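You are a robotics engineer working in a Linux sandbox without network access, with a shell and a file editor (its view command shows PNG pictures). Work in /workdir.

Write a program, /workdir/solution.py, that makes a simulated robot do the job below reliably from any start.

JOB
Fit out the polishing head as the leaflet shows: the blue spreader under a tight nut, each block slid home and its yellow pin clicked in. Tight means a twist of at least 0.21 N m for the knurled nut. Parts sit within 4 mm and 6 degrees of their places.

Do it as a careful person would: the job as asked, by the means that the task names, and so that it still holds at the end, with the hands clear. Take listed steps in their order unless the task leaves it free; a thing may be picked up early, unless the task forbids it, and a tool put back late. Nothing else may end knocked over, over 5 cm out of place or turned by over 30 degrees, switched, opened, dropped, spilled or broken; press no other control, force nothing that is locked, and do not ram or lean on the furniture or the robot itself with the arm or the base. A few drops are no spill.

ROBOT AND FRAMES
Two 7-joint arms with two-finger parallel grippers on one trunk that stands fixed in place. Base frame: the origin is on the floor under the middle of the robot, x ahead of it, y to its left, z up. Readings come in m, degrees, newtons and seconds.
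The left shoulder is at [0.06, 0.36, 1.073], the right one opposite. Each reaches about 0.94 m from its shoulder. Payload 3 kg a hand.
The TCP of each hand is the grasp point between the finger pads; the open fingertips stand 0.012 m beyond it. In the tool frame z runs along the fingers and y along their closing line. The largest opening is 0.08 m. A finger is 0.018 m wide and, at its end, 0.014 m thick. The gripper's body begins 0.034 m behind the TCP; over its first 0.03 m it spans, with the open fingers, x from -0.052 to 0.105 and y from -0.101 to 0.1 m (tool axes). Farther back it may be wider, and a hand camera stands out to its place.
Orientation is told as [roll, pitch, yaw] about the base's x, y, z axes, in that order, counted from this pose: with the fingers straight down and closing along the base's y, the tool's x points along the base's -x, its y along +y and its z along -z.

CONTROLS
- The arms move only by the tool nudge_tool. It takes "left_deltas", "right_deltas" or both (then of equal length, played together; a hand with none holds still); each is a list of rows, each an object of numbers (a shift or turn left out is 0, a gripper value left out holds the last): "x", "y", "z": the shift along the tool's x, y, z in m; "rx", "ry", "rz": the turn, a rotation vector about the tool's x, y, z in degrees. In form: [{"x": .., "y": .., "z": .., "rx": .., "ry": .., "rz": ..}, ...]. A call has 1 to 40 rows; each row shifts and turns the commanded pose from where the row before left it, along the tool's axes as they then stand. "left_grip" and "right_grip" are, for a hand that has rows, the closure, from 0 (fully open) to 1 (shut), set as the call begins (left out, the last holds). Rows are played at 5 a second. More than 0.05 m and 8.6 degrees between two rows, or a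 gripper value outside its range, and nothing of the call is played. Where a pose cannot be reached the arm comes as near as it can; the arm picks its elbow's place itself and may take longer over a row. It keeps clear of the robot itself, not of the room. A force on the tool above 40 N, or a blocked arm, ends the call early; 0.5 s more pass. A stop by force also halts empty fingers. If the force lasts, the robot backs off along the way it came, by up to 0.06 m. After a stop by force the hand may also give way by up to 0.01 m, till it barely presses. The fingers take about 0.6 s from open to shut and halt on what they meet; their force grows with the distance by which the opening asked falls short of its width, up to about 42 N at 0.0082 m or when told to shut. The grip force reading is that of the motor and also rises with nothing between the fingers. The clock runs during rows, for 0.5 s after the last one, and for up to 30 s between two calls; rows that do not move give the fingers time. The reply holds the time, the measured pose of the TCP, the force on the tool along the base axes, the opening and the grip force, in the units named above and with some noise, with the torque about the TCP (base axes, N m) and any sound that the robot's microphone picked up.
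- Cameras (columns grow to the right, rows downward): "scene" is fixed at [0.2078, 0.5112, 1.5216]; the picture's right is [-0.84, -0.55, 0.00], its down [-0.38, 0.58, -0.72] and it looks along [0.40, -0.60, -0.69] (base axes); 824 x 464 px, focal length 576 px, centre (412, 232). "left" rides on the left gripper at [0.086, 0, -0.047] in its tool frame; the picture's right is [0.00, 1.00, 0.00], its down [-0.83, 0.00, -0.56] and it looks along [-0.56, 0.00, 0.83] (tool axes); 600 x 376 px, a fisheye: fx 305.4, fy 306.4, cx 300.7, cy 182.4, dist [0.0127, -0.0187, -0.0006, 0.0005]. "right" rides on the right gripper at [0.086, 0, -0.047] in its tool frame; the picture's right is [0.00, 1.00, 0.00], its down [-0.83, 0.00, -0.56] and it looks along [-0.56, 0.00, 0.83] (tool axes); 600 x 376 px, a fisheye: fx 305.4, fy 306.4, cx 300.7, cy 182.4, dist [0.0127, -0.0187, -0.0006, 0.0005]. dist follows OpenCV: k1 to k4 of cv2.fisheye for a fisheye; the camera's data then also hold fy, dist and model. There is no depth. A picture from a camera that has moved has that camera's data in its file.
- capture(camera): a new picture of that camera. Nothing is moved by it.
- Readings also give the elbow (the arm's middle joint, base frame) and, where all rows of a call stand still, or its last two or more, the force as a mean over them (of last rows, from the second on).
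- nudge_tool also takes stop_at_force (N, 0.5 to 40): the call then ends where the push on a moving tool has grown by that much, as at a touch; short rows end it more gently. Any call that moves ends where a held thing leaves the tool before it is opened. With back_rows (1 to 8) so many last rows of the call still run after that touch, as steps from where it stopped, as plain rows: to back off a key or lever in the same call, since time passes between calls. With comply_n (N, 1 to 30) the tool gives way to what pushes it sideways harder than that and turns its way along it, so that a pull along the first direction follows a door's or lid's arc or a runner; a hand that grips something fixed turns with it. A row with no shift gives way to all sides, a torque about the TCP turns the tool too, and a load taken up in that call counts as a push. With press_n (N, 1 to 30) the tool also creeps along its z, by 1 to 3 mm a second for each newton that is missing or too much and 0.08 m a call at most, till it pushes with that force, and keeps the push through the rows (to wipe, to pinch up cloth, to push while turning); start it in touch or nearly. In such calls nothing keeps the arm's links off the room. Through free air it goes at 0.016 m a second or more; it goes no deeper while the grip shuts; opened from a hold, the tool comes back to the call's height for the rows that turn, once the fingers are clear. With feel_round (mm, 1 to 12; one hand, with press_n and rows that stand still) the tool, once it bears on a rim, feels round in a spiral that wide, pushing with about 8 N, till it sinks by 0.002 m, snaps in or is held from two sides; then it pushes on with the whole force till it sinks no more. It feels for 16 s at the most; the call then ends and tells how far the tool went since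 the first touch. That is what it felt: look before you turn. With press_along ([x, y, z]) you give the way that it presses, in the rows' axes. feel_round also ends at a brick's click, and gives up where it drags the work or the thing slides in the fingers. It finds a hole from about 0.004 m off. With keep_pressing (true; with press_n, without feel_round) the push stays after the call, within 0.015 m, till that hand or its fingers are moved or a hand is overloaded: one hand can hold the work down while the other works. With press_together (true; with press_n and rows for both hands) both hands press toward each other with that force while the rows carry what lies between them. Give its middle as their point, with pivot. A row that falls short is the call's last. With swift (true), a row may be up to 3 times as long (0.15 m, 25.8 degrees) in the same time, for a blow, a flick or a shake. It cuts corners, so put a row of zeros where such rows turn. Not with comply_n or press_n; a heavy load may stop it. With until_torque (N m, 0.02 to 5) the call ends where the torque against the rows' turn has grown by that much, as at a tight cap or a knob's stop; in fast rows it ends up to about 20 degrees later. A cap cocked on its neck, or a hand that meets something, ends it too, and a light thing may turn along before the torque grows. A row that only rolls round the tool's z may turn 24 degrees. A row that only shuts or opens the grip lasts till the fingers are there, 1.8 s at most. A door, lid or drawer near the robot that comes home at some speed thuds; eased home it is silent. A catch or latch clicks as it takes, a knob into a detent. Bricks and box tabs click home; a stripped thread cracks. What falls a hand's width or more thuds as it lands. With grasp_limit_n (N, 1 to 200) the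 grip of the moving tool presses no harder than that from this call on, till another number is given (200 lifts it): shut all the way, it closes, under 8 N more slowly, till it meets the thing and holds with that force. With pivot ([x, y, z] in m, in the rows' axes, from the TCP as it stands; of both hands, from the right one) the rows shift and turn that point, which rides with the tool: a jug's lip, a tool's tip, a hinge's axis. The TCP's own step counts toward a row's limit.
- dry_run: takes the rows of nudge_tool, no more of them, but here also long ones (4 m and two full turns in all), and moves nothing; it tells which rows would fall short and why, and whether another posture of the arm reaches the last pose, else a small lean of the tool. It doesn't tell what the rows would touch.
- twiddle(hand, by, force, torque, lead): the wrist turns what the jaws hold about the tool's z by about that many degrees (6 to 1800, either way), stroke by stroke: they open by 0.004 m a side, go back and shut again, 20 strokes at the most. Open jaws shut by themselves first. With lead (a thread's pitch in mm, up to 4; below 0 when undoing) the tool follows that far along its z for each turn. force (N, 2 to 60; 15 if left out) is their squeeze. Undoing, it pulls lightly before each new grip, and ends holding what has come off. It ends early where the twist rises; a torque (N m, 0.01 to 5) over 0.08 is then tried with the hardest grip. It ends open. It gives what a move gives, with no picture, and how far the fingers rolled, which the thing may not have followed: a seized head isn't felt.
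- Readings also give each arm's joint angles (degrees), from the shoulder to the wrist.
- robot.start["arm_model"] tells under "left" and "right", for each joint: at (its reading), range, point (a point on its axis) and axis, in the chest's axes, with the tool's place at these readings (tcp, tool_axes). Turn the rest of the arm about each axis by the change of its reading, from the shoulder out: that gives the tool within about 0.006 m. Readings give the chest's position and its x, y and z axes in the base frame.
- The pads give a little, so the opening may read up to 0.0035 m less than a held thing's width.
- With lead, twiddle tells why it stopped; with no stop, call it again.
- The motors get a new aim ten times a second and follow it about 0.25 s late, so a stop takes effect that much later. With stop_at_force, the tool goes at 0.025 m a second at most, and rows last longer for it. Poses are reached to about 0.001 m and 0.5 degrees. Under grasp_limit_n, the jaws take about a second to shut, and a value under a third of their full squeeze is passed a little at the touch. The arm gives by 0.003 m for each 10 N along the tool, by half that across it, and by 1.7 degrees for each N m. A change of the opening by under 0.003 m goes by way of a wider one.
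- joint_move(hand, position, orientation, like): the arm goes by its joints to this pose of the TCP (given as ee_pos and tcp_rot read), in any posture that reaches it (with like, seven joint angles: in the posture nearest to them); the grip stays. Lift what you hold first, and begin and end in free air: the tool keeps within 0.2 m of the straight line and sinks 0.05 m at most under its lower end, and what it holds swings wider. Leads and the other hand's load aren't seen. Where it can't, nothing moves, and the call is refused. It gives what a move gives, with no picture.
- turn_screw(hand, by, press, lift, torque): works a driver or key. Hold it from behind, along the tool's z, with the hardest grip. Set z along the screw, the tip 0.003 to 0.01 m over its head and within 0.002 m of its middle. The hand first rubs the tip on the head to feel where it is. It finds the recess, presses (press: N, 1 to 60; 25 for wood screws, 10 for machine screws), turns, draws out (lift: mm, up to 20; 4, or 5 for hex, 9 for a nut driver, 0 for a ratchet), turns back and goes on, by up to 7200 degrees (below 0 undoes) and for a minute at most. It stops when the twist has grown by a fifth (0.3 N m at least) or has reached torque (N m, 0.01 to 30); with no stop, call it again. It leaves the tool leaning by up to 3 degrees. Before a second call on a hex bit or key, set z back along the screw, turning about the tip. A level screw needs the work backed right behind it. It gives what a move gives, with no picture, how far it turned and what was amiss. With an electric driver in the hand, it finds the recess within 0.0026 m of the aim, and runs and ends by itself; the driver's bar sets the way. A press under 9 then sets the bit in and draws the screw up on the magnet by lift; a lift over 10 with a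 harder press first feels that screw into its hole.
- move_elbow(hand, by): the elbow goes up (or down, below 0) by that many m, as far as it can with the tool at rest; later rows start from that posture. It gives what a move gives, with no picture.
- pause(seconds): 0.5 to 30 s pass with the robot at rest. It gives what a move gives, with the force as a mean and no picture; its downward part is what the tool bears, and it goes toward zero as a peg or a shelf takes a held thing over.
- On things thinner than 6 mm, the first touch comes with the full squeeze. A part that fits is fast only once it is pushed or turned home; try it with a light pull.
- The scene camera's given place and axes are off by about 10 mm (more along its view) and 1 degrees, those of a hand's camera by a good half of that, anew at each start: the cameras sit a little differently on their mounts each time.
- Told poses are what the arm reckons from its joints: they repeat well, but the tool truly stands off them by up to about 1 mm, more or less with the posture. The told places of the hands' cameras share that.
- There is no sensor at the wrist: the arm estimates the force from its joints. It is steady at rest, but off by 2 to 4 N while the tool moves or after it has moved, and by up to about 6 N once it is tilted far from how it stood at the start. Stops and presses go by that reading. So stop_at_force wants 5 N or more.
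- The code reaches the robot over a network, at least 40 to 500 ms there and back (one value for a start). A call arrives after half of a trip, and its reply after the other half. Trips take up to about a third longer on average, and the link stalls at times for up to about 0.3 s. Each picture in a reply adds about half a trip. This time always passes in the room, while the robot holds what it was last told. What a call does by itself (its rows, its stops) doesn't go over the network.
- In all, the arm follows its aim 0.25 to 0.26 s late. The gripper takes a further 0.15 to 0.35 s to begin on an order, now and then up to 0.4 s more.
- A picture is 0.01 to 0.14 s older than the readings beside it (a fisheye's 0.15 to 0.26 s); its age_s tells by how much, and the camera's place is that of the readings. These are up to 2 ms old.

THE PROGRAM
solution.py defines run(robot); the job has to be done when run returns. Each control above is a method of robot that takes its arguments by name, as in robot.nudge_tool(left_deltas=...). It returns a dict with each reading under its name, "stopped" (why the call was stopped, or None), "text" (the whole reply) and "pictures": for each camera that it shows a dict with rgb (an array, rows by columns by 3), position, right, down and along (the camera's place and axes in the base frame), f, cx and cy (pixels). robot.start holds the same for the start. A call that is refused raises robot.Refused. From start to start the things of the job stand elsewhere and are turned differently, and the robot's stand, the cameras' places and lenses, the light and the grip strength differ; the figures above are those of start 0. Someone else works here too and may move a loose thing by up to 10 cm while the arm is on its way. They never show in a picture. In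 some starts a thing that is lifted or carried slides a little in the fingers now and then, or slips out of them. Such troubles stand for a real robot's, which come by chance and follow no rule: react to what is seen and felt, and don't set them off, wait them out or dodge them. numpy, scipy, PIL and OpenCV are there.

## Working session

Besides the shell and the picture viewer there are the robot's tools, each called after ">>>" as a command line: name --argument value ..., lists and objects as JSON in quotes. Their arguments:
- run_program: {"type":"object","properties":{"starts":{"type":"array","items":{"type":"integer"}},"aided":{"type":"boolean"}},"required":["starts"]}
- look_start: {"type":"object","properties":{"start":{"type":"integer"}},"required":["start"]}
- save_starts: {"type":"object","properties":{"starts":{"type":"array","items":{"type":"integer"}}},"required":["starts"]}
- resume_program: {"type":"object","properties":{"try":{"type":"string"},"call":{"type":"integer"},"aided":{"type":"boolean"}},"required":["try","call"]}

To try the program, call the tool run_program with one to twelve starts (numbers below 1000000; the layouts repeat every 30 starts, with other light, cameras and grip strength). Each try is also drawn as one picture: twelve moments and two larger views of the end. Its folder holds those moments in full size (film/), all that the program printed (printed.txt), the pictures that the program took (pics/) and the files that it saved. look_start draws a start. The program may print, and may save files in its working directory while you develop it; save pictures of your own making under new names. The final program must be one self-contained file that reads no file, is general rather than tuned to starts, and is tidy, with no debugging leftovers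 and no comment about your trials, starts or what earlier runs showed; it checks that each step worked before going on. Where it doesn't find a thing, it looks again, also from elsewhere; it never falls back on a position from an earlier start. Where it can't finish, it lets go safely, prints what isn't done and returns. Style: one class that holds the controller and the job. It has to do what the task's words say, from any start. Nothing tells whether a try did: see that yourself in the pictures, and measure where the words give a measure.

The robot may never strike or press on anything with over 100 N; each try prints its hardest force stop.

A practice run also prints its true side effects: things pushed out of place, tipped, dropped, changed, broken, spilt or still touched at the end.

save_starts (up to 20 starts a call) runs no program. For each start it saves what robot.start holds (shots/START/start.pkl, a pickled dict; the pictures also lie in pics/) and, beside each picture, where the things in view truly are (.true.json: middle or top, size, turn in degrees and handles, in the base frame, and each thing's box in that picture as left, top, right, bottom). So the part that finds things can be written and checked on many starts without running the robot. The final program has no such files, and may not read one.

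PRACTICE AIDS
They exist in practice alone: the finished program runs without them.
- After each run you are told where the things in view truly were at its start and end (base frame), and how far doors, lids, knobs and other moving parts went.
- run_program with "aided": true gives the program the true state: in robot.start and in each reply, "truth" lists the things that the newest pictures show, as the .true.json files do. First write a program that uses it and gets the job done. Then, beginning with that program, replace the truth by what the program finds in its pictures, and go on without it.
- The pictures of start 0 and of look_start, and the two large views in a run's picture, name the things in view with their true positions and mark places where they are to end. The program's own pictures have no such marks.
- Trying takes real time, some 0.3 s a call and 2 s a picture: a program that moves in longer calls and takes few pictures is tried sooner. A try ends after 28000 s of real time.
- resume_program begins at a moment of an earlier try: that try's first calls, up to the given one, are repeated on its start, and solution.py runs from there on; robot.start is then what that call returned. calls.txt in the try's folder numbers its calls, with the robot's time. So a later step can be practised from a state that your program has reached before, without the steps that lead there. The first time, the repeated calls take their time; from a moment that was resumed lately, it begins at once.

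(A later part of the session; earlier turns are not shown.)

```bash
cd /workdir; python3 -c "
import json,pickle,collections
names=collections.Counter()
for i in range(40):
    d=pickle.load(open(f'shots/{i}/start.pkl','rb'))
    T={}
    for c in ['scene','left','right']:
        for t in json.load(open(f'shots/{i}/pics/000_{c}.true.json'))['things']:
            T[(t['name'],tuple(t['centre']))]=t
    print(i,d['left_ee_pos'],d['left_tcp_rot'],d['right_ee_pos'],d['right_tcp_rot'],d['chest position'], d['pictures']['left']['f'],d['pictures']['right']['f'])
    s=''
    for (n,c),t in sorted(T.items()):
        names[(n,tuple(t['size']))]+=1
        if 'stone' in n or 'locking' in n: continue
        s+=f' {n.split()[-1]}({c[0]:.2f},{c[1]:.2f},{c[2]:.3f},{t[\"yaw\"]:.0f})'
    print('   ',s)
for k,v in names.items(): print(k,v)
"
```

```text
0 [0.4804, 0.0682, 1.0137] [0.1, 0.1, 0.1] [0.5768, -0.3615, 1.0103] [0.0, 0.0, 0.0] [-0.0, 0.0, 1.0728] 305.4 305.4
     block(0.60,-0.10,0.738,158) block(0.64,0.26,0.738,-104) block(0.65,-0.31,0.738,-108) block(0.68,0.07,0.738,-49) nut(0.61,0.17,0.728,-10) rack(0.55,-0.24,0.731,-98) spreader(0.58,0.01,0.724,8)
1 [0.6478, 0.2466, 1.0581] [0.0, 0.0, 0.0] [0.5432, -0.2694, 1.0816] [0.0, 0.0, 0.0] [0.0001, 0.0, 1.0731] 305.4 305.4
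     block(0.60,0.20,0.738,-27) block(0.64,-0.01,0.738,-11) block(0.74,0.07,0.738,19) block(0.77,0.16,0.741,141) nut(0.77,0.27,0.728,168) rack(0.64,-0.20,0.731,-80) spreader(0.68,0.22,0.724,-12)
2 [0.4918, 0.3032, 1.0715] [0.0, 0.0, 0.0] [0.5791, -0.1898, 1.0734] [0.0, 0.0, -0.1] [-0.0002, 0.0003, 1.0731] 305.4 305.4
     block(0.55,0.33,0.738,13) block(0.56,0.09,0.738,29) block(0.57,0.22,0.738,-20) block(0.65,0.35,0.738,-89) nut(0.50,0.17,0.728,-152) rack(0.52,-0.09,0.731,-64) spreader(0.69,0.11,0.724,-23)
3 [0.5802, 0.1751, 1.0524] [0.0, 0.0, -0.1] [0.5529, -0.4093, 0.9903] [0.0, 0.0, 0.0] [0.0, -0.0002, 1.0729] 305.4 305.4
     block(0.60,-0.04,0.738,0) block(0.62,0.07,0.738,58) block(0.66,-0.18,0.738,-28) block(0.73,0.14,0.738,31) nut(0.73,0.05,0.728,109) rack(0.64,-0.32,0.731,-97) spreader(0.71,-0.10,0.724,25)
4 [0.523, 0.2148, 1.088] [0.0, 0.0, 0.0] [0.5082, -0.1857, 1.0128] [0.0, -0.1, -0.1] [0.0001, 0.0002, 1.0729] 305.4 305.4
     block(0.59,-0.10,0.738,-101) block(0.60,0.05,0.738,31) block(0.63,0.20,0.738,4) block(0.73,0.34,0.738,124) nut(0.73,0.18,0.728,115) rack(0.70,-0.14,0.731,-75) spreader(0.69,0.04,0.724,-161)
5 [0.5996, 0.3007, 1.0767] [0.0, 0.0, 0.0] [0.5081, -0.1479, 1.0814] [0.0, 0.0, 0.1] [-0.0001, 0.0002, 1.073] 305.4 305.4
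     block(0.64,0.01,0.738,154) block(0.67,0.09,0.738,179) block(0.68,0.17,0.738,18) block(0.73,0.27,0.738,-113) nut(0.59,0.09,0.728,99) rack(0.62,-0.15,0.731,-77) spreader(0.60,0.24,0.724,79)
6 [0.5966, 0.1601, 0.9962] [0.0, 0.0, 0.0] [0.5427, -0.4088, 1.0004] [0.0, 0.0, 0.0] [0.0, 0.0001, 1.0729] 305.4 305.4
     block(0.52,-0.11,0.738,170) block(0.52,0.04,0.738,36) block(0.56,0.21,0.738,162) block(0.62,0.08,0.738,-124) nut(0.61,-0.30,0.728,122) rack(0.52,-0.27,0.731,-88) spreader(0.62,-0.03,0.724,-4)
7 [0.5204, 0.1097, 1.0732] [0.0, 0.0, 0.0] [0.5586, -0.4023, 1.057] [0.1, 0.0, -0.1] [0.0001, -0.0, 1.0729] 305.4 305.4
     block(0.58,0.12,0.738,-73) block(0.60,0.02,0.738,161) block(0.65,-0.08,0.738,-66) block(0.70,0.10,0.738,110) nut(0.80,-0.10,0.728,100) rack(0.60,-0.29,0.731,-71) spreader(0.68,0.01,0.724,-89)
8 [0.5227, 0.2188, 1.0929] [0.0, 0.0, 0.0] [0.4966, -0.2167, 0.9935] [0.0, 0.0, 0.0] [0.0001, 0.0, 1.073] 305.4 305.4
     block(0.50,0.06,0.738,84) block(0.52,0.24,0.738,36) block(0.55,-0.04,0.738,60) block(0.59,0.13,0.738,32) nut(0.68,0.09,0.728,178) rack(0.54,-0.21,0.731,-80) spreader(0.64,0.01,0.724,36)
9 [0.5071, 0.1816, 1.0596] [0.0, 0.0, 0.0] [0.4976, -0.2194, 1.0581] [-0.1, 0.1, 0.0] [0.0, -0.0001, 1.0729] 305.4 305.4
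     block(0.63,0.17,0.738,114) block(0.65,-0.05,0.738,24) block(0.68,0.06,0.738,-11) block(0.69,0.26,0.738,-128) nut(0.83,0.00,0.728,-152) rack(0.67,-0.20,0.731,-83) spreader(0.59,0.06,0.724,102)
10 [0.5196, 0.2846, 1.0236] [0.0, -0.1, 0.0] [0.5755, -0.2122, 1.0721] [0.0, 0.0, 0.1] [-0.0001, 0.0001, 1.073] 305.4 305.4
     block(0.45,0.12,0.738,40) block(0.46,0.02,0.738,-52) block(0.54,0.19,0.738,99) block(0.61,0.20,0.738,-68) nut(0.52,0.30,0.728,-63) rack(0.48,-0.13,0.731,-85) spreader(0.60,0.11,0.724,56)
11 [0.5728, 0.24, 1.0241] [0.0, 0.1, 0.0] [0.535, -0.2975, 1.0624] [0.0, 0.0, 0.0] [-0.0, 0.0, 1.0729] 305.4 305.4
     block(0.62,0.12,0.738,153) block(0.66,-0.05,0.738,20) block(0.74,0.08,0.738,141) block(0.74,-0.02,0.738,168) nut(0.69,-0.29,0.728,-29) rack(0.59,-0.25,0.731,-82) spreader(0.74,0.18,0.724,39)
12 [0.4415, 0.3452, 1.039] [0.0, 0.0, -0.1] [0.5316, -0.1612, 1.0835] [0.0, 0.0, 0.0] [-0.0001, 0.0001, 1.0729] 305.4 305.4
     block(0.59,0.37,0.738,66) block(0.61,0.26,0.738,-9) block(0.67,0.34,0.738,-60) block(0.70,0.12,0.738,-65) nut(0.70,0.23,0.728,-47) rack(0.62,-0.05,0.731,-70) spreader(0.58,0.09,0.724,-19)
13 [0.505, 0.3126, 1.0829] [0.0, 0.1, 0.0] [0.542, -0.2237, 1.0141] [0.0, 0.0, 0.0] [-0.0, 0.0, 1.0731] 305.4 305.4
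     block(0.60,0.25,0.738,108) block(0.61,0.16,0.738,22) block(0.63,0.04,0.738,-123) block(0.74,0.29,0.738,132) nut(0.68,0.37,0.728,169) rack(0.67,-0.11,0.731,-71) spreader(0.72,0.11,0.724,-103)
14 [0.5402, 0.1851, 0.9943] [0.0, 0.0, -0.1] [0.5548, -0.3496, 1.0152] [0.0, 0.0, 0.0] [0.0, 0.0, 1.0729] 305.4 305.4
     block(0.52,0.17,0.738,19) block(0.54,0.02,0.738,-116) block(0.60,0.27,0.738,-175) block(0.66,0.19,0.738,39) nut(0.64,0.06,0.728,178) rack(0.49,-0.20,0.731,-98) spreader(0.70,-0.27,0.724,-32)
15 [0.5319, 0.2132, 1.0263] [0.0, -0.1, -0.1] [0.6013, -0.2492, 0.9898] [0.0, 0.0, 0.0] [-0.0001, 0.0, 1.0729] 305.4 305.4
     block(0.25,0.25,0.738,114) block(0.28,0.01,0.738,24) block(0.33,0.20,0.738,69) block(0.35,-0.17,0.738,-75) nut(0.35,0.28,0.728,37) leaflet(0.73,-0.13,0.853,-93) spreader(0.54,0.03,0.724,-124)
16 [0.593, 0.1749, 1.0649] [0.0, 0.1, -0.1] [0.466, -0.2558, 1.0255] [0.0, 0.0, 0.0] [0.0, -0.0, 1.073] 305.4 305.4
     block(0.61,0.10,0.738,-31) block(0.64,-0.02,0.738,145) block(0.70,-0.12,0.738,74) block(0.71,0.18,0.738,46) nut(0.86,-0.12,0.728,170) rack(0.61,-0.21,0.731,-84) spreader(0.73,-0.01,0.724,68)
17 [0.527, 0.255, 1.0381] [0.0, 0.1, 0.0] [0.5144, -0.1373, 1.0828] [0.0, 0.0, -0.1] [0.0001, -0.0, 1.0729] 305.4 305.4
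     block(0.41,0.17,0.738,-17) block(0.41,0.30,0.738,-1) block(0.52,0.18,0.738,161) block(0.55,0.27,0.738,-85) nut(0.45,0.07,0.728,-146) spreader(0.66,0.09,0.724,141)
18 [0.5918, 0.3663, 1.0422] [0.0, 0.0, 0.0] [0.5686, -0.2028, 1.0661] [-0.3, -0.2, 0.0] [-0.0, -0.0, 1.0729] 305.4 305.4
     block(0.49,0.14,0.738,115) block(0.58,0.04,0.738,25) block(0.58,0.33,0.738,112) block(0.62,0.20,0.738,127) nut(0.74,0.07,0.728,-6) rack(0.55,-0.14,0.731,-97) spreader(0.59,0.12,0.724,72)
19 [0.5027, 0.2265, 1.0126] [0.0, 0.0, 0.0] [0.6418, -0.21, 1.0129] [0.0, 0.0, 0.0] [0.0001, -0.0001, 1.0728] 305.4 305.4
     block(0.59,0.14,0.738,6) block(0.62,-0.06,0.738,-170) block(0.69,0.07,0.738,-9) block(0.74,0.30,0.738,136) nut(0.61,0.02,0.728,22) rack(0.59,-0.22,0.731,-92) spreader(0.73,0.18,0.724,138)
20 [0.6167, 0.2955, 1.0556] [0.0, 0.0, 0.0] [0.5783, -0.1932, 1.017] [0.0, -0.1, -0.1] [0.0, 0.0001, 1.0731] 305.4 305.4
     block(0.61,0.19,0.738,114) block(0.72,-0.17,0.738,-168) block(0.74,0.24,0.738,1) block(0.78,0.11,0.738,2) nut(0.63,0.34,0.728,73) rack(0.61,-0.09,0.731,-88) spreader(0.65,0.12,0.724,-2)
21 [0.5171, 0.154, 1.0203] [0.0, 0.0, 0.0] [0.578, -0.3473, 1.0415] [0.0, 0.0, 0.0] [0.0002, 0.0001, 1.0731] 305.4 305.4
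     block(0.62,0.10,0.738,-17) block(0.64,-0.03,0.738,111) block(0.69,0.20,0.738,68) block(0.69,-0.23,0.738,97) nut(0.73,0.11,0.728,142) rack(0.59,-0.21,0.731,-97) spreader(0.74,0.03,0.724,96)
22 [0.5122, 0.13, 1.0026] [0.0, 0.1, 0.0] [0.4968, -0.3433, 1.0344] [0.0, 0.0, 0.0] [-0.0, -0.0001, 1.0731] 305.4 305.4
     block(0.51,0.13,0.738,-167) block(0.52,-0.00,0.738,-95) block(0.53,0.36,0.738,120) block(0.67,0.05,0.738,7) nut(0.60,0.25,0.728,148) rack(0.45,-0.18,0.731,-86) spreader(0.57,-0.22,0.724,82)
23 [0.592, 0.3657, 1.0121] [0.0, 0.0, 0.0] [0.5497, -0.1355, 1.0756] [0.0, 0.0, 0.0] [-0.0001, -0.0, 1.0729] 305.4 305.4
     block(0.60,0.23,0.738,-16) block(0.61,0.01,0.738,17) block(0.69,0.30,0.738,46) block(0.72,0.15,0.738,82) nut(0.70,0.22,0.728,144) rack(0.62,-0.16,0.731,-96) spreader(0.77,0.29,0.724,-33)
24 [0.6181, 0.2553, 1.0355] [0.0, 0.0, 0.0] [0.518, -0.2831, 1.0887] [0.0, -0.1, 0.0] [0.0, 0.0, 1.0729] 305.4 305.4
     block(0.51,0.20,0.738,22) block(0.53,-0.01,0.738,44) block(0.59,0.20,0.738,-73) block(0.61,0.09,0.738,-91) nut(0.62,0.02,0.728,-84) spreader(0.73,0.00,0.724,-130)
25 [0.5177, 0.2394, 1.021] [0.0, 0.0, 0.0] [0.5622, -0.2082, 1.0669] [0.0, 0.0, -0.1] [-0.0, 0.0, 1.0731] 305.4 305.4
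     block(0.60,0.09,0.738,-94) block(0.68,0.30,0.738,10) block(0.73,0.03,0.738,107) block(0.76,0.18,0.738,-132) nut(0.67,0.14,0.728,52) rack(0.65,-0.19,0.731,-112) spreader(0.64,0.21,0.724,163)
26 [0.6462, 0.2432, 1.0595] [0.0, -0.1, 0.0] [0.5182, -0.1693, 1.0296] [0.0, 0.0, -0.1] [0.0, 0.0, 1.0728] 305.4 305.4
     block(0.61,-0.05,0.738,-61) block(0.61,0.06,0.738,-35) block(0.62,0.20,0.738,-62) block(0.69,0.12,0.738,-175) nut(0.82,-0.00,0.728,166) rack(0.59,-0.19,0.731,-89) spreader(0.72,0.29,0.724,34)
27 [0.5868, 0.1982, 1.0768] [0.0, 0.0, 0.0] [0.537, -0.2523, 0.9985] [-0.1, 0.0, 0.1] [0.0, -0.0001, 1.0731] 305.4 305.4
     block(0.60,0.15,0.738,-2) block(0.64,0.24,0.738,-33) block(0.67,-0.04,0.738,-76) block(0.73,0.15,0.738,-30) nut(0.77,0.26,0.728,81) rack(0.66,-0.20,0.731,-80) spreader(0.58,-0.01,0.724,173)
28 [0.6046, 0.1885, 1.0255] [0.0, 0.0, 0.0] [0.4982, -0.2536, 1.0795] [0.0, 0.0, 0.0] [0.0001, -0.0, 1.0728] 305.4 305.4
     block(0.48,0.26,0.738,-98) block(0.51,0.11,0.738,-111) block(0.58,-0.20,0.738,22) block(0.64,0.18,0.738,-102) nut(0.55,-0.02,0.728,145) spreader(0.79,-0.01,0.724,42)
29 [0.6056, 0.3397, 1.0218] [0.0, 0.0, 0.0] [0.6397, -0.1383, 1.0397] [0.0, 0.0, 0.0] [-0.0, -0.0001, 1.073] 305.4 305.4
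     block(0.61,0.04,0.738,10) block(0.62,0.14,0.738,-46) block(0.71,0.35,0.738,109) block(0.74,0.25,0.738,99) nut(0.63,0.31,0.728,-81) rack(0.60,-0.12,0.731,-95) spreader(0.75,0.10,0.724,121)
30 [0.6322, 0.1466, 1.0293] [0.0, 0.0, 0.0] [0.6016, -0.3572, 1.0642] [0.0, 0.0, 0.0] [0.0001, -0.0002, 1.0731] 305.4 305.4
     block(0.60,-0.10,0.738,158) block(0.64,0.26,0.738,-104) block(0.65,-0.31,0.738,-108) block(0.68,0.07,0.738,-49) nut(0.61,0.17,0.728,-10) rack(0.55,-0.24,0.731,-98) spreader(0.58,0.01,0.724,8)
31 [0.6125, 0.2763, 1.0528] [0.0, 0.0, -0.1] [0.596, -0.2871, 1.0123] [0.0, 0.0, 0.0] [0.0, 0.0, 1.0728] 305.4 305.4
     block(0.60,0.20,0.738,-27) block(0.64,-0.01,0.738,-11) block(0.74,0.07,0.738,19) block(0.77,0.16,0.741,141) nut(0.77,0.27,0.728,168) rack(0.64,-0.20,0.731,-80) spreader(0.68,0.22,0.724,-12)
32 [0.5566, 0.3548, 1.0313] [0.0, 0.0, 0.0] [0.5707, -0.1239, 1.0194] [0.0, 0.0, 0.0] [-0.0001, 0.0, 1.073] 305.4 305.4
     block(0.55,0.33,0.738,13) block(0.56,0.09,0.738,29) block(0.57,0.22,0.738,-20) block(0.65,0.35,0.738,-89) nut(0.50,0.17,0.728,-152) rack(0.52,-0.09,0.731,-64) spreader(0.69,0.11,0.724,-23)
33 [0.6786, 0.1215, 1.0516] [0.0, 0.0, 0.0] [0.401, -0.322, 1.0771] [-0.1, 0.1, -0.1] [0.0, 0.0001, 1.073] 305.4 305.4
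     block(0.60,-0.04,0.738,0) block(0.62,0.07,0.738,58) block(0.66,-0.18,0.738,-28) block(0.73,0.14,0.738,31) nut(0.73,0.05,0.728,109) spreader(0.71,-0.10,0.724,25)
34 [0.6233, 0.3017, 0.993] [0.0, 0.0, 0.0] [0.5641, -0.2293, 1.0124] [0.1, 0.0, -0.1] [0.0, -0.0, 1.073] 305.4 305.4
     block(0.59,-0.10,0.738,-101) block(0.60,0.05,0.738,31) block(0.63,0.20,0.738,4) block(0.73,0.34,0.738,124) nut(0.73,0.18,0.728,115) rack(0.70,-0.14,0.731,-75) spreader(0.69,0.04,0.724,-161)
35 [0.565, 0.3034, 1.0727] [0.0, 0.0, 0.0] [0.5934, -0.1433, 0.9933] [0.0, 0.1, -0.1] [0.0001, -0.0002, 1.0729] 305.4 305.4
     block(0.64,0.01,0.738,154) block(0.67,0.09,0.738,179) block(0.68,0.17,0.738,18) block(0.73,0.27,0.738,-113) nut(0.59,0.09,0.728,99) rack(0.62,-0.15,0.731,-77) spreader(0.60,0.24,0.724,79)
36 [0.6206, 0.1194, 1.0434] [0.0, 0.0, 0.0] [0.5122, -0.4014, 1.06] [0.0, -0.1, 0.0] [0.0, -0.0, 1.073] 305.4 305.4
     block(0.52,-0.11,0.738,170) block(0.52,0.04,0.738,36) block(0.56,0.21,0.738,162) block(0.62,0.08,0.738,-124) nut(0.61,-0.30,0.728,122) rack(0.52,-0.27,0.731,-88) spreader(0.62,-0.03,0.724,-4)
37 [0.5451, 0.1393, 1.0571] [0.0, 0.0, 0.0] [0.4312, -0.3061, 1.005] [0.0, 0.0, 0.0] [-0.0002, -0.0, 1.0731] 305.4 305.4
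     block(0.58,0.12,0.738,-73) block(0.60,0.02,0.738,161) block(0.65,-0.08,0.738,-66) block(0.70,0.10,0.738,110) nut(0.80,-0.10,0.728,100) rack(0.60,-0.29,0.731,-71) spreader(0.68,0.01,0.724,-89)
38 [0.4946, 0.1556, 1.0224] [0.0, 0.0, 0.1] [0.6001, -0.3506, 1.0779] [-0.1, -0.1, 0.1] [-0.0, 0.0, 1.073] 305.4 305.4
     block(0.50,0.06,0.738,84) block(0.52,0.24,0.738,36) block(0.55,-0.04,0.738,60) block(0.59,0.13,0.738,32) nut(0.68,0.09,0.728,178) rack(0.54,-0.21,0.731,-80) spreader(0.64,0.01,0.724,36)
39 [0.6188, 0.202, 1.0496] [0.0, 0.0, 0.0] [0.5362, -0.2399, 1.0691] [0.0, 0.0, 0.0] [0.0001, -0.0, 1.0732] 305.4 305.4
     block(0.63,0.17,0.738,114) block(0.65,-0.05,0.738,24) block(0.68,0.06,0.738,-11) block(0.69,0.26,0.738,-128) nut(0.83,0.00,0.728,-152) rack(0.67,-0.20,0.731,-83) spreader(0.59,0.06,0.724,102)
('abrasive block', (0.056, 0.046, 0.036)) 160
('knurled nut', (0.03, 0.03, 0.016)) 40
('laid stone strip', (0.072, 0.014, 0.008)) 159
('locking pin', (0.016, 0.016, 0.036)) 160
('pin rack', (0.17, 0.044, 0.022)) 35
('water spreader', (0.046, 0.046, 0.009)) 40
('leaflet', (0.42, 0.193, 0.265)) 1
```

```bash
cd /workdir; python3 -c "
from PIL import Image, ImageDraw
for k,rng in enumerate([range(0,15),range(15,30)]):
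    o=Image.new('RGB',(618*3,348*5))
    for j,i in enumerate(rng):
        m=Image.open(f'shots/{i}/pics/000_scene.png').resize((618,348),Image.LANCZOS)
        ImageDraw.Draw(m).text((5,5),str(i),fill='red',font_size=24)
        o.paste(m,((j%3)*618,(j//3)*348))
    o.save(f'v/s{k}.png')
"
```

```text
(no output)
```

View /workdir/v/s1.png

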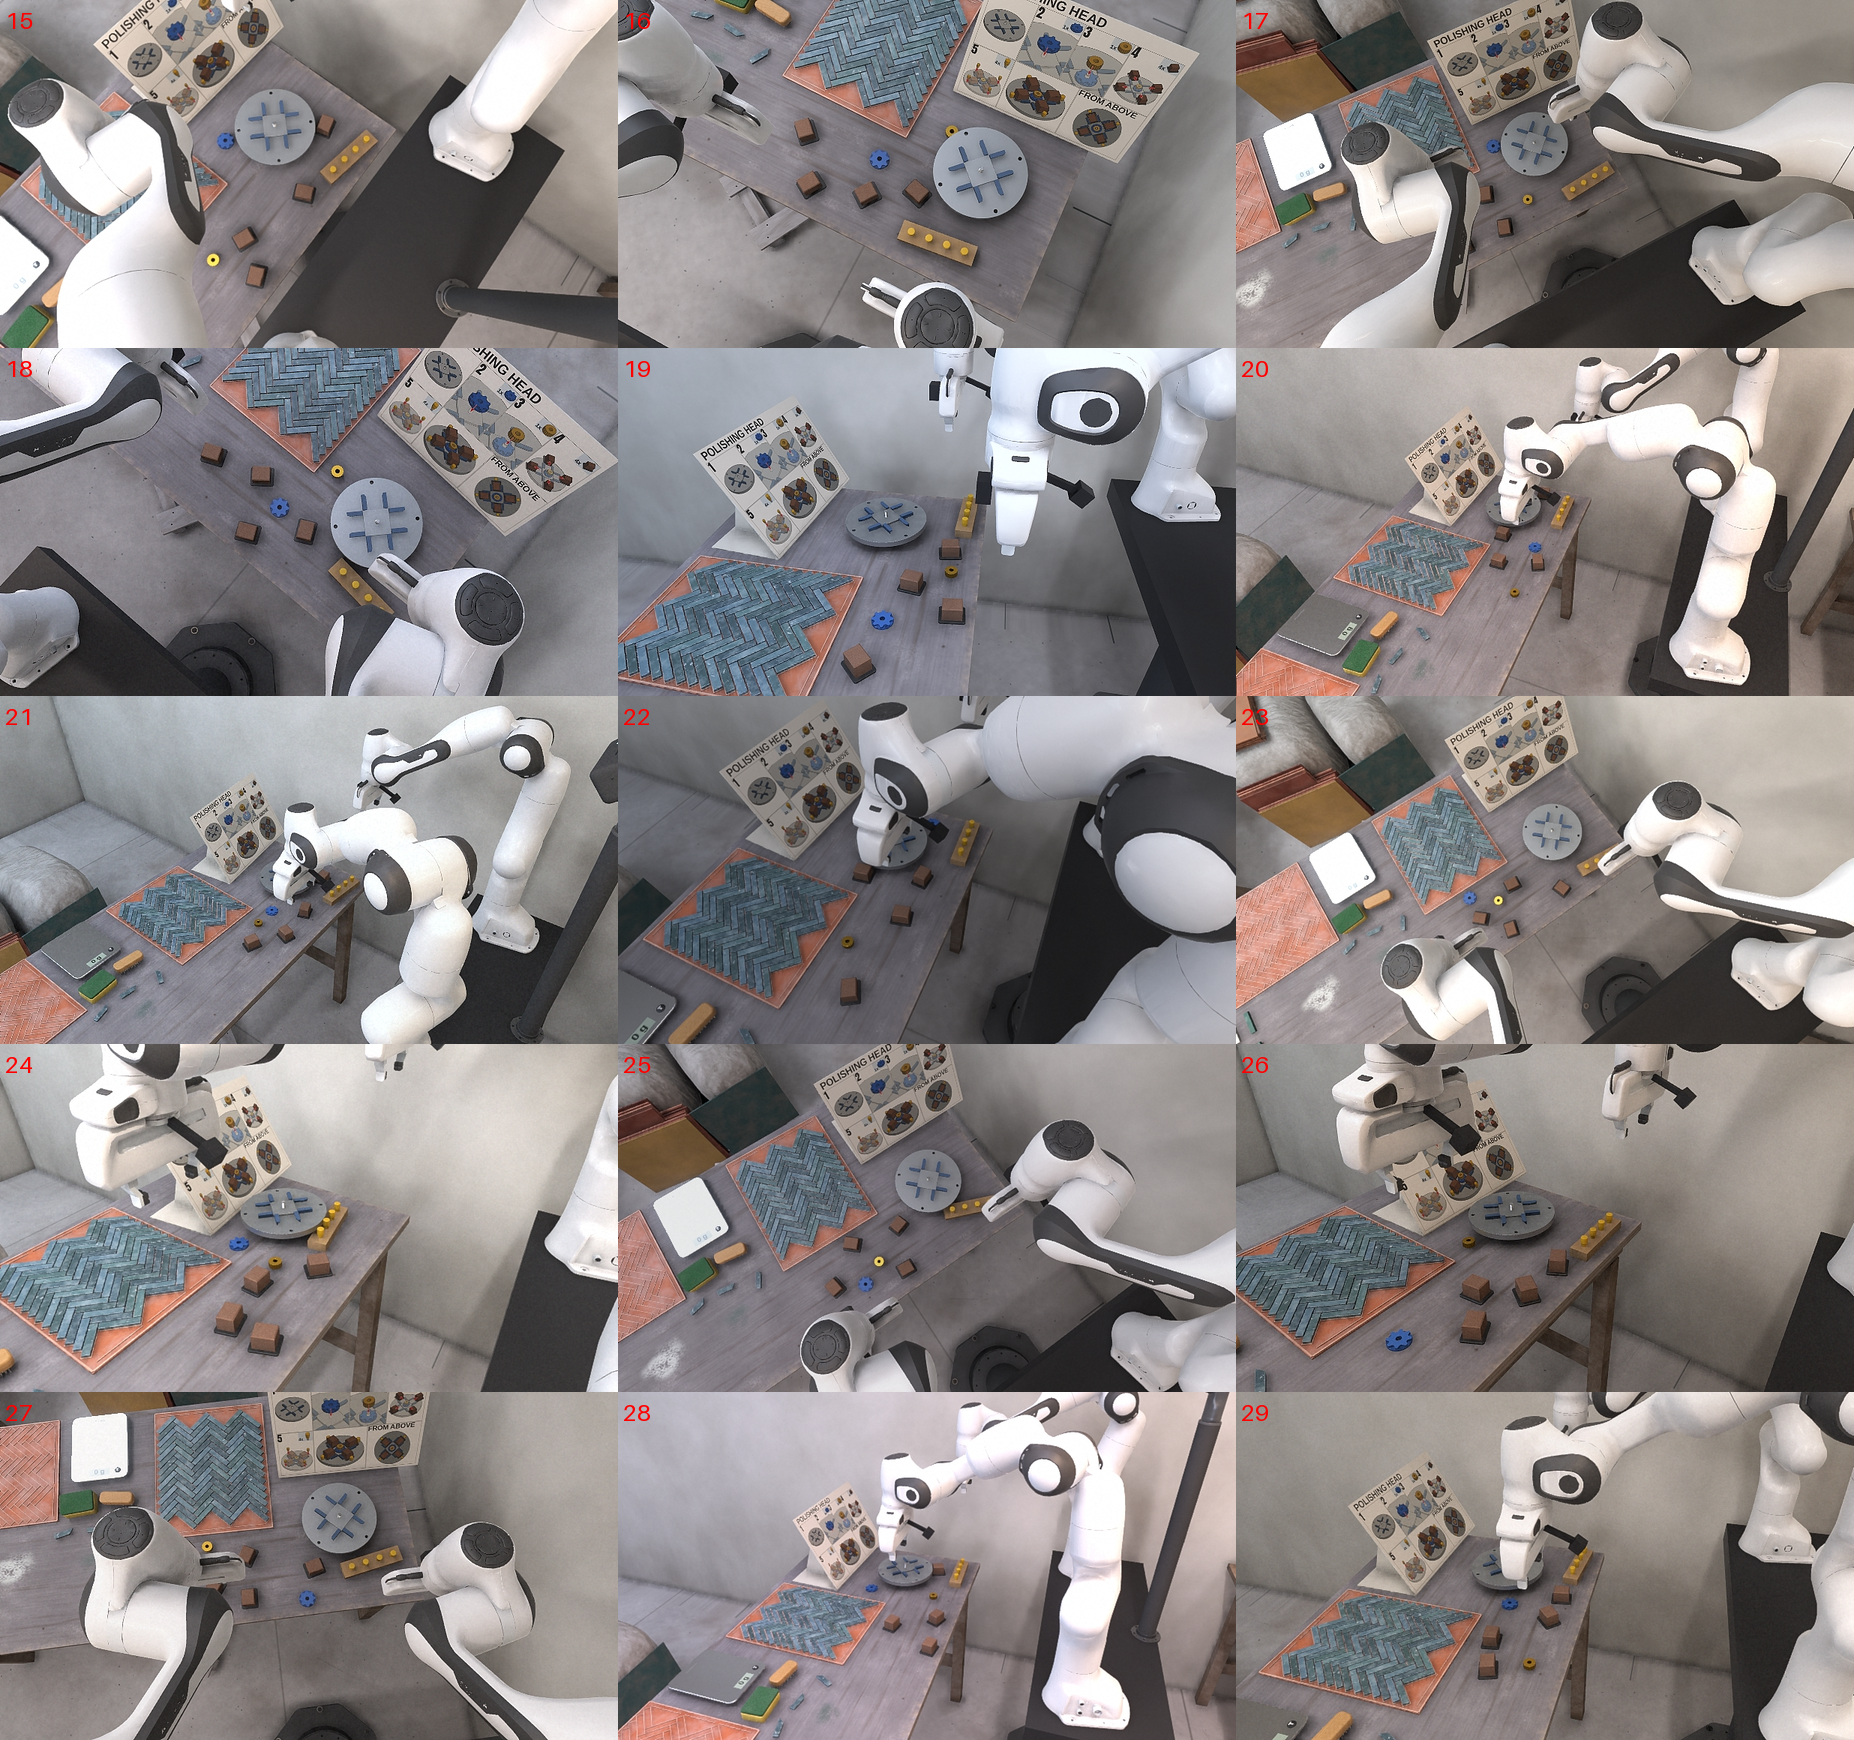

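>>> look_start --start 15

```text
time: 0.0
left_ee_pos: [0.5319, 0.2132, 1.0263]
left_tcp_rot: [0.0, -0.1, -0.1]
left_contact_force: [0.0, 0.0, 0.0]
left_torque: [0.0, 0.0, 0.0]
left_grip_width: 0.08
left_grasp_force: 0.0
left_joint angles: [10.2, -6.1, 7.0, 132.7, 0.9, 53.3, 16.5]
left_elbow: [0.105, 0.3419, 1.3959]
right_ee_pos: [0.6013, -0.2492, 0.9898]
right_tcp_rot: [0.0, 0.0, 0.0]
right_contact_force: [0.0, 0.0, 0.0]
right_torque: [0.0, 0.0, 0.0]
right_grip_width: 0.08
right_grasp_force: 0.0
right_joint angles: [7.0, 6.2, 4.7, 123.5, -0.7, 50.3, 12.1]
right_elbow: [0.1739, -0.3389, 1.3781]
chest position: [-0.0001, 0.0, 1.0729]
chest axes: [[1.0, -0.0002, 0.0], [0.0002, 1.0, 0.0], [0.0, 0.0, 1.0]]
pictures: runs/003_start15/pics/000_scene.png, runs/003_start15/pics/000_right.png, runs/003_start15/pics/000_left.png
```

View /workdir/runs/003_start15/pics/000_scene.png

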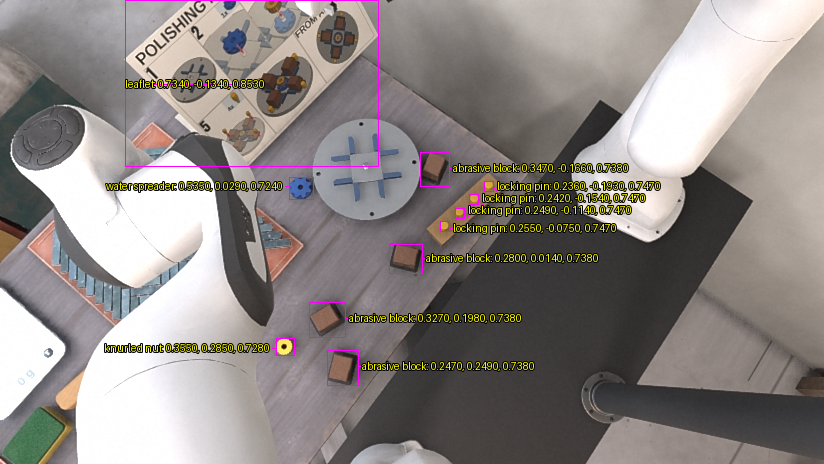

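```bash
cd /workdir; python3 -c "
from PIL import Image, ImageDraw
o=Image.new('RGB',(600*3,376*3))
for j,i in enumerate([1,3,4,5,9,12,13,15,26]):
    m=Image.open(f'shots/{i}/pics/000_right.png')
    ImageDraw.Draw(m).text((5,5),str(i),fill='red',font_size=24)
    o.paste(m,((j%3)*600,(j//3)*376))
o.save(f'v/a.png')
"
```

```text
(no output)
```

View /workdir/v/a.png

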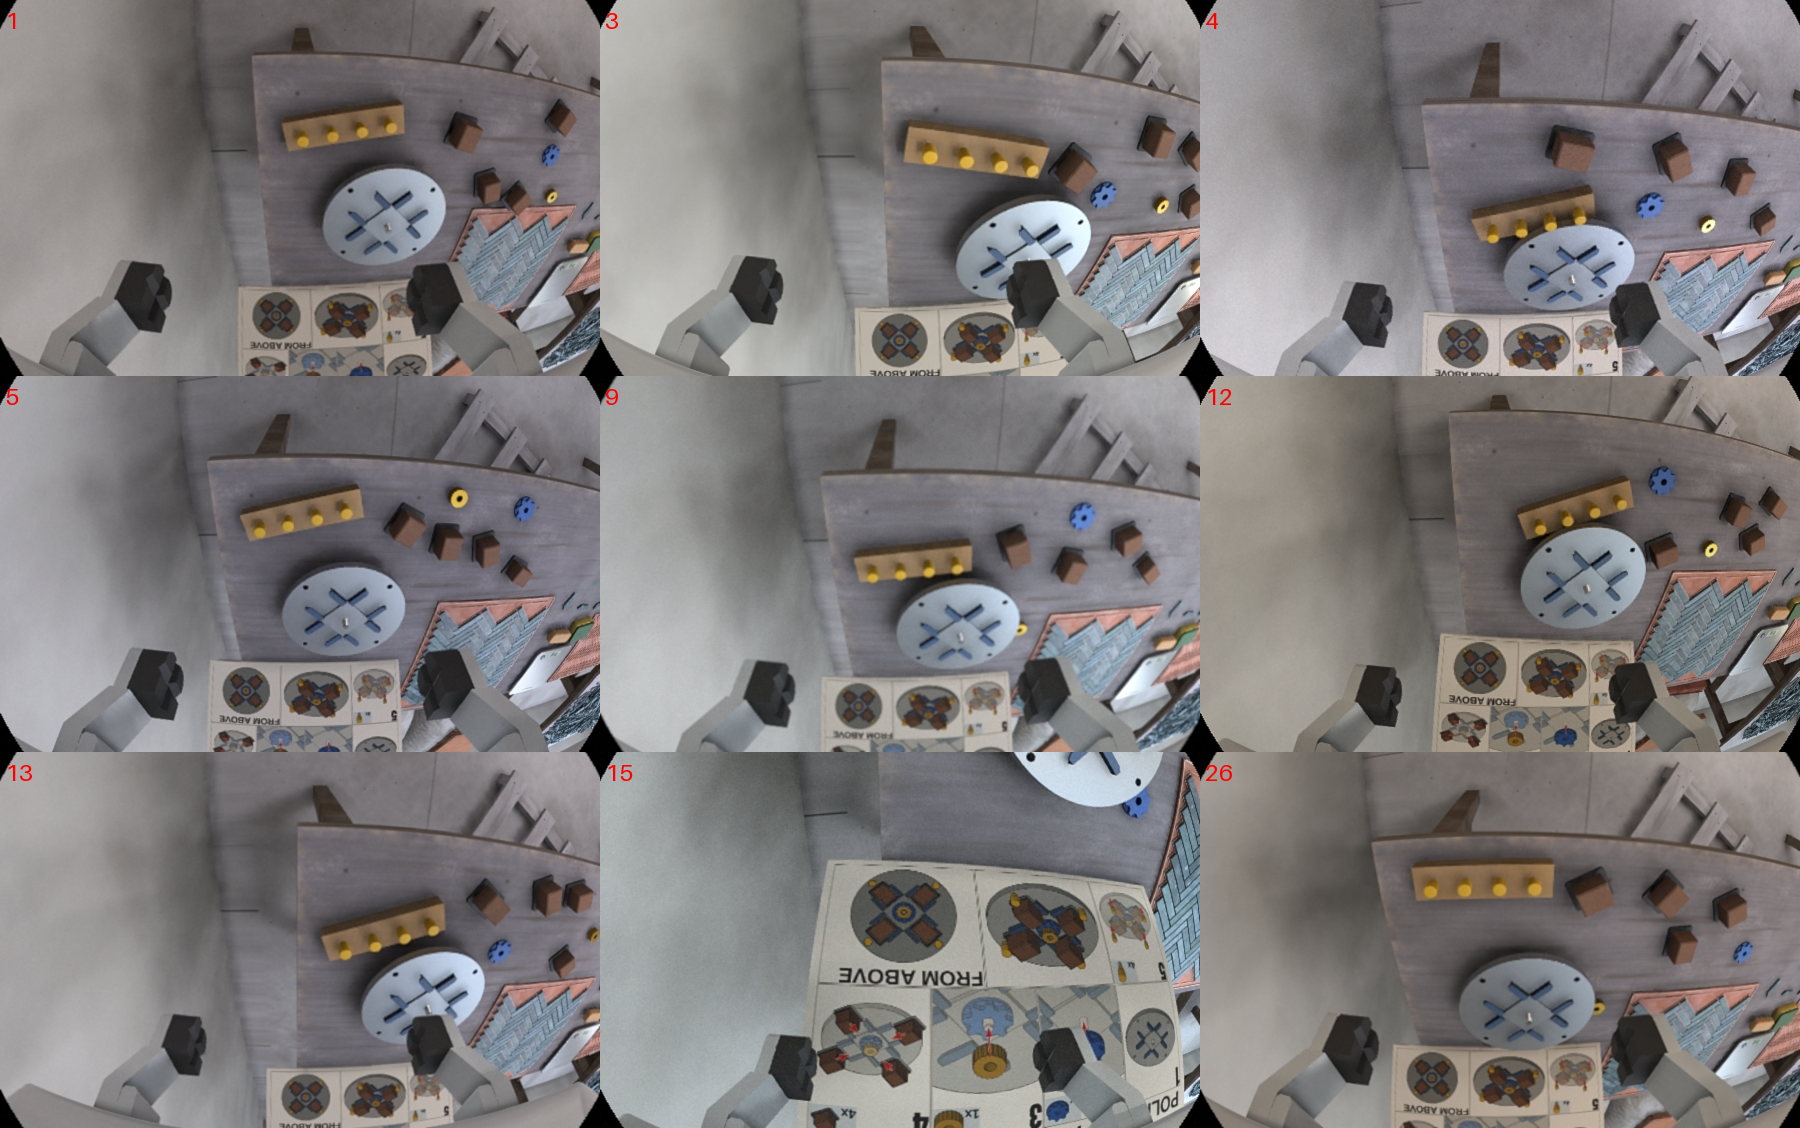

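```bash
cd /workdir; cat > dev/lib.py <<'EOF'
import numpy as np, cv2, pickle, json
from PIL import Image, ImageDraw
def cam_R(p): 
    R=np.array([p['right'],p['down'],p['along']],float).T
    u,s,vt=np.linalg.svd(R); return u@vt
def project(p,X):
    X=np.asarray(X,float)
    q=(X-np.asarray(p['position']))@cam_R(p)
    if p.get('model')=='fisheye':
        r=np.hypot(q[...,0],q[...,1])+1e-12
        th=np.arctan2(r,q[...,2]); k=p['dist']; t2=th*th
        td=th*(1+t2*(k[0]+t2*(k[1]+t2*(k[2]+t2*k[3]))))
        return np.stack([p['cx']+p['f']*td*q[...,0]/r,p['cy']+p['fy']*td*q[...,1]/r],-1)
    return np.stack([p['cx']+p['f']*q[...,0]/q[...,2],p['cy']+p['f']*q[...,1]/q[...,2]],-1)
def ray(p,uv):
    uv=np.asarray(uv,float)
    if p.get('model')=='fisheye':
        x=(uv[...,0]-p['cx'])/p['f']; y=(uv[...,1]-p['cy'])/p['fy']
        td=np.hypot(x,y)+1e-12; th=td.copy(); k=p['dist']
        for _ in range(10):
            t2=th*th; th=td/(1+t2*(k[0]+t2*(k[1]+t2*(k[2]+t2*k[3]))))
        q=np.stack([np.sin(th)*x/td,np.sin(th)*y/td,np.cos(th)],-1)
    else:
        q=np.stack([(uv[...,0]-p['cx'])/p['f'],(uv[...,1]-p['cy'])/p['f'],np.ones(uv.shape[:-1])],-1)
        q/=np.linalg.norm(q,axis=-1,keepdims=True)
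    return q@cam_R(p).T
def hit(p,uv,z):
    d=ray(p,uv); o=np.asarray(p['position'])
    return o+d*((z-o[2])/d[...,2:3])
def top(p,c,half,z,res=0.001,interp=cv2.INTER_CUBIC):
    n=int(round(2*half/res))
    g=(np.arange(n)-(n-1)/2)*res
    X=np.stack(np.broadcast_arrays(c[0]-g[:,None],c[1]-g[None,:],z),-1)
    uv=project(p,X).astype(np.float32)
    return cv2.remap(p['rgb'],uv[...,0],uv[...,1],interp)
def start(i): return pickle.load(open(f'/workdir/shots/{i}/start.pkl','rb'))
def truth(i):
    T={}
    for c in ['scene','left','right']:
        for t in json.load(open(f'/workdir/shots/{i}/pics/000_{c}.true.json'))['things']:
            T[(t['name'],tuple(t['centre']))]=t
    return list(T.values())
def sheet(ims,cols,path,labels=None):
    h=max(m.shape[0] for m in ims); w=max(m.shape[1] for m in ims)
    rows=(len(ims)+cols-1)//cols
    o=Image.new('RGB',(w*cols,h*rows))
    for j,m in enumerate(ims):
        m=Image.fromarray(m).convert('RGB')
        if labels is not None: ImageDraw.Draw(m).text((3,3),str(labels[j]),fill='red',font_size=16)
        o.paste(m,((j%cols)*w,(j//cols)*h))
    o.save(path)
EOF
cat > dev/t1.py <<'EOF'
from lib import *
ims=[];
for i in range(30):
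    d=start(i)
    m=top(d['pictures']['right'],(0.7,-0.1),0.3,0.76,0.002)
    for k in range(0,301,50):
        cv2.line(m,(k,0),(k,300),(0,255,0),1);cv2.line(m,(0,k),(300,k),(0,255,0),1)
    ims.append(m)
sheet(ims,6,'/workdir/v/a.png',list(range(30)))
EOF
cd dev; python3 t1.py
```

```text
(no output)
```

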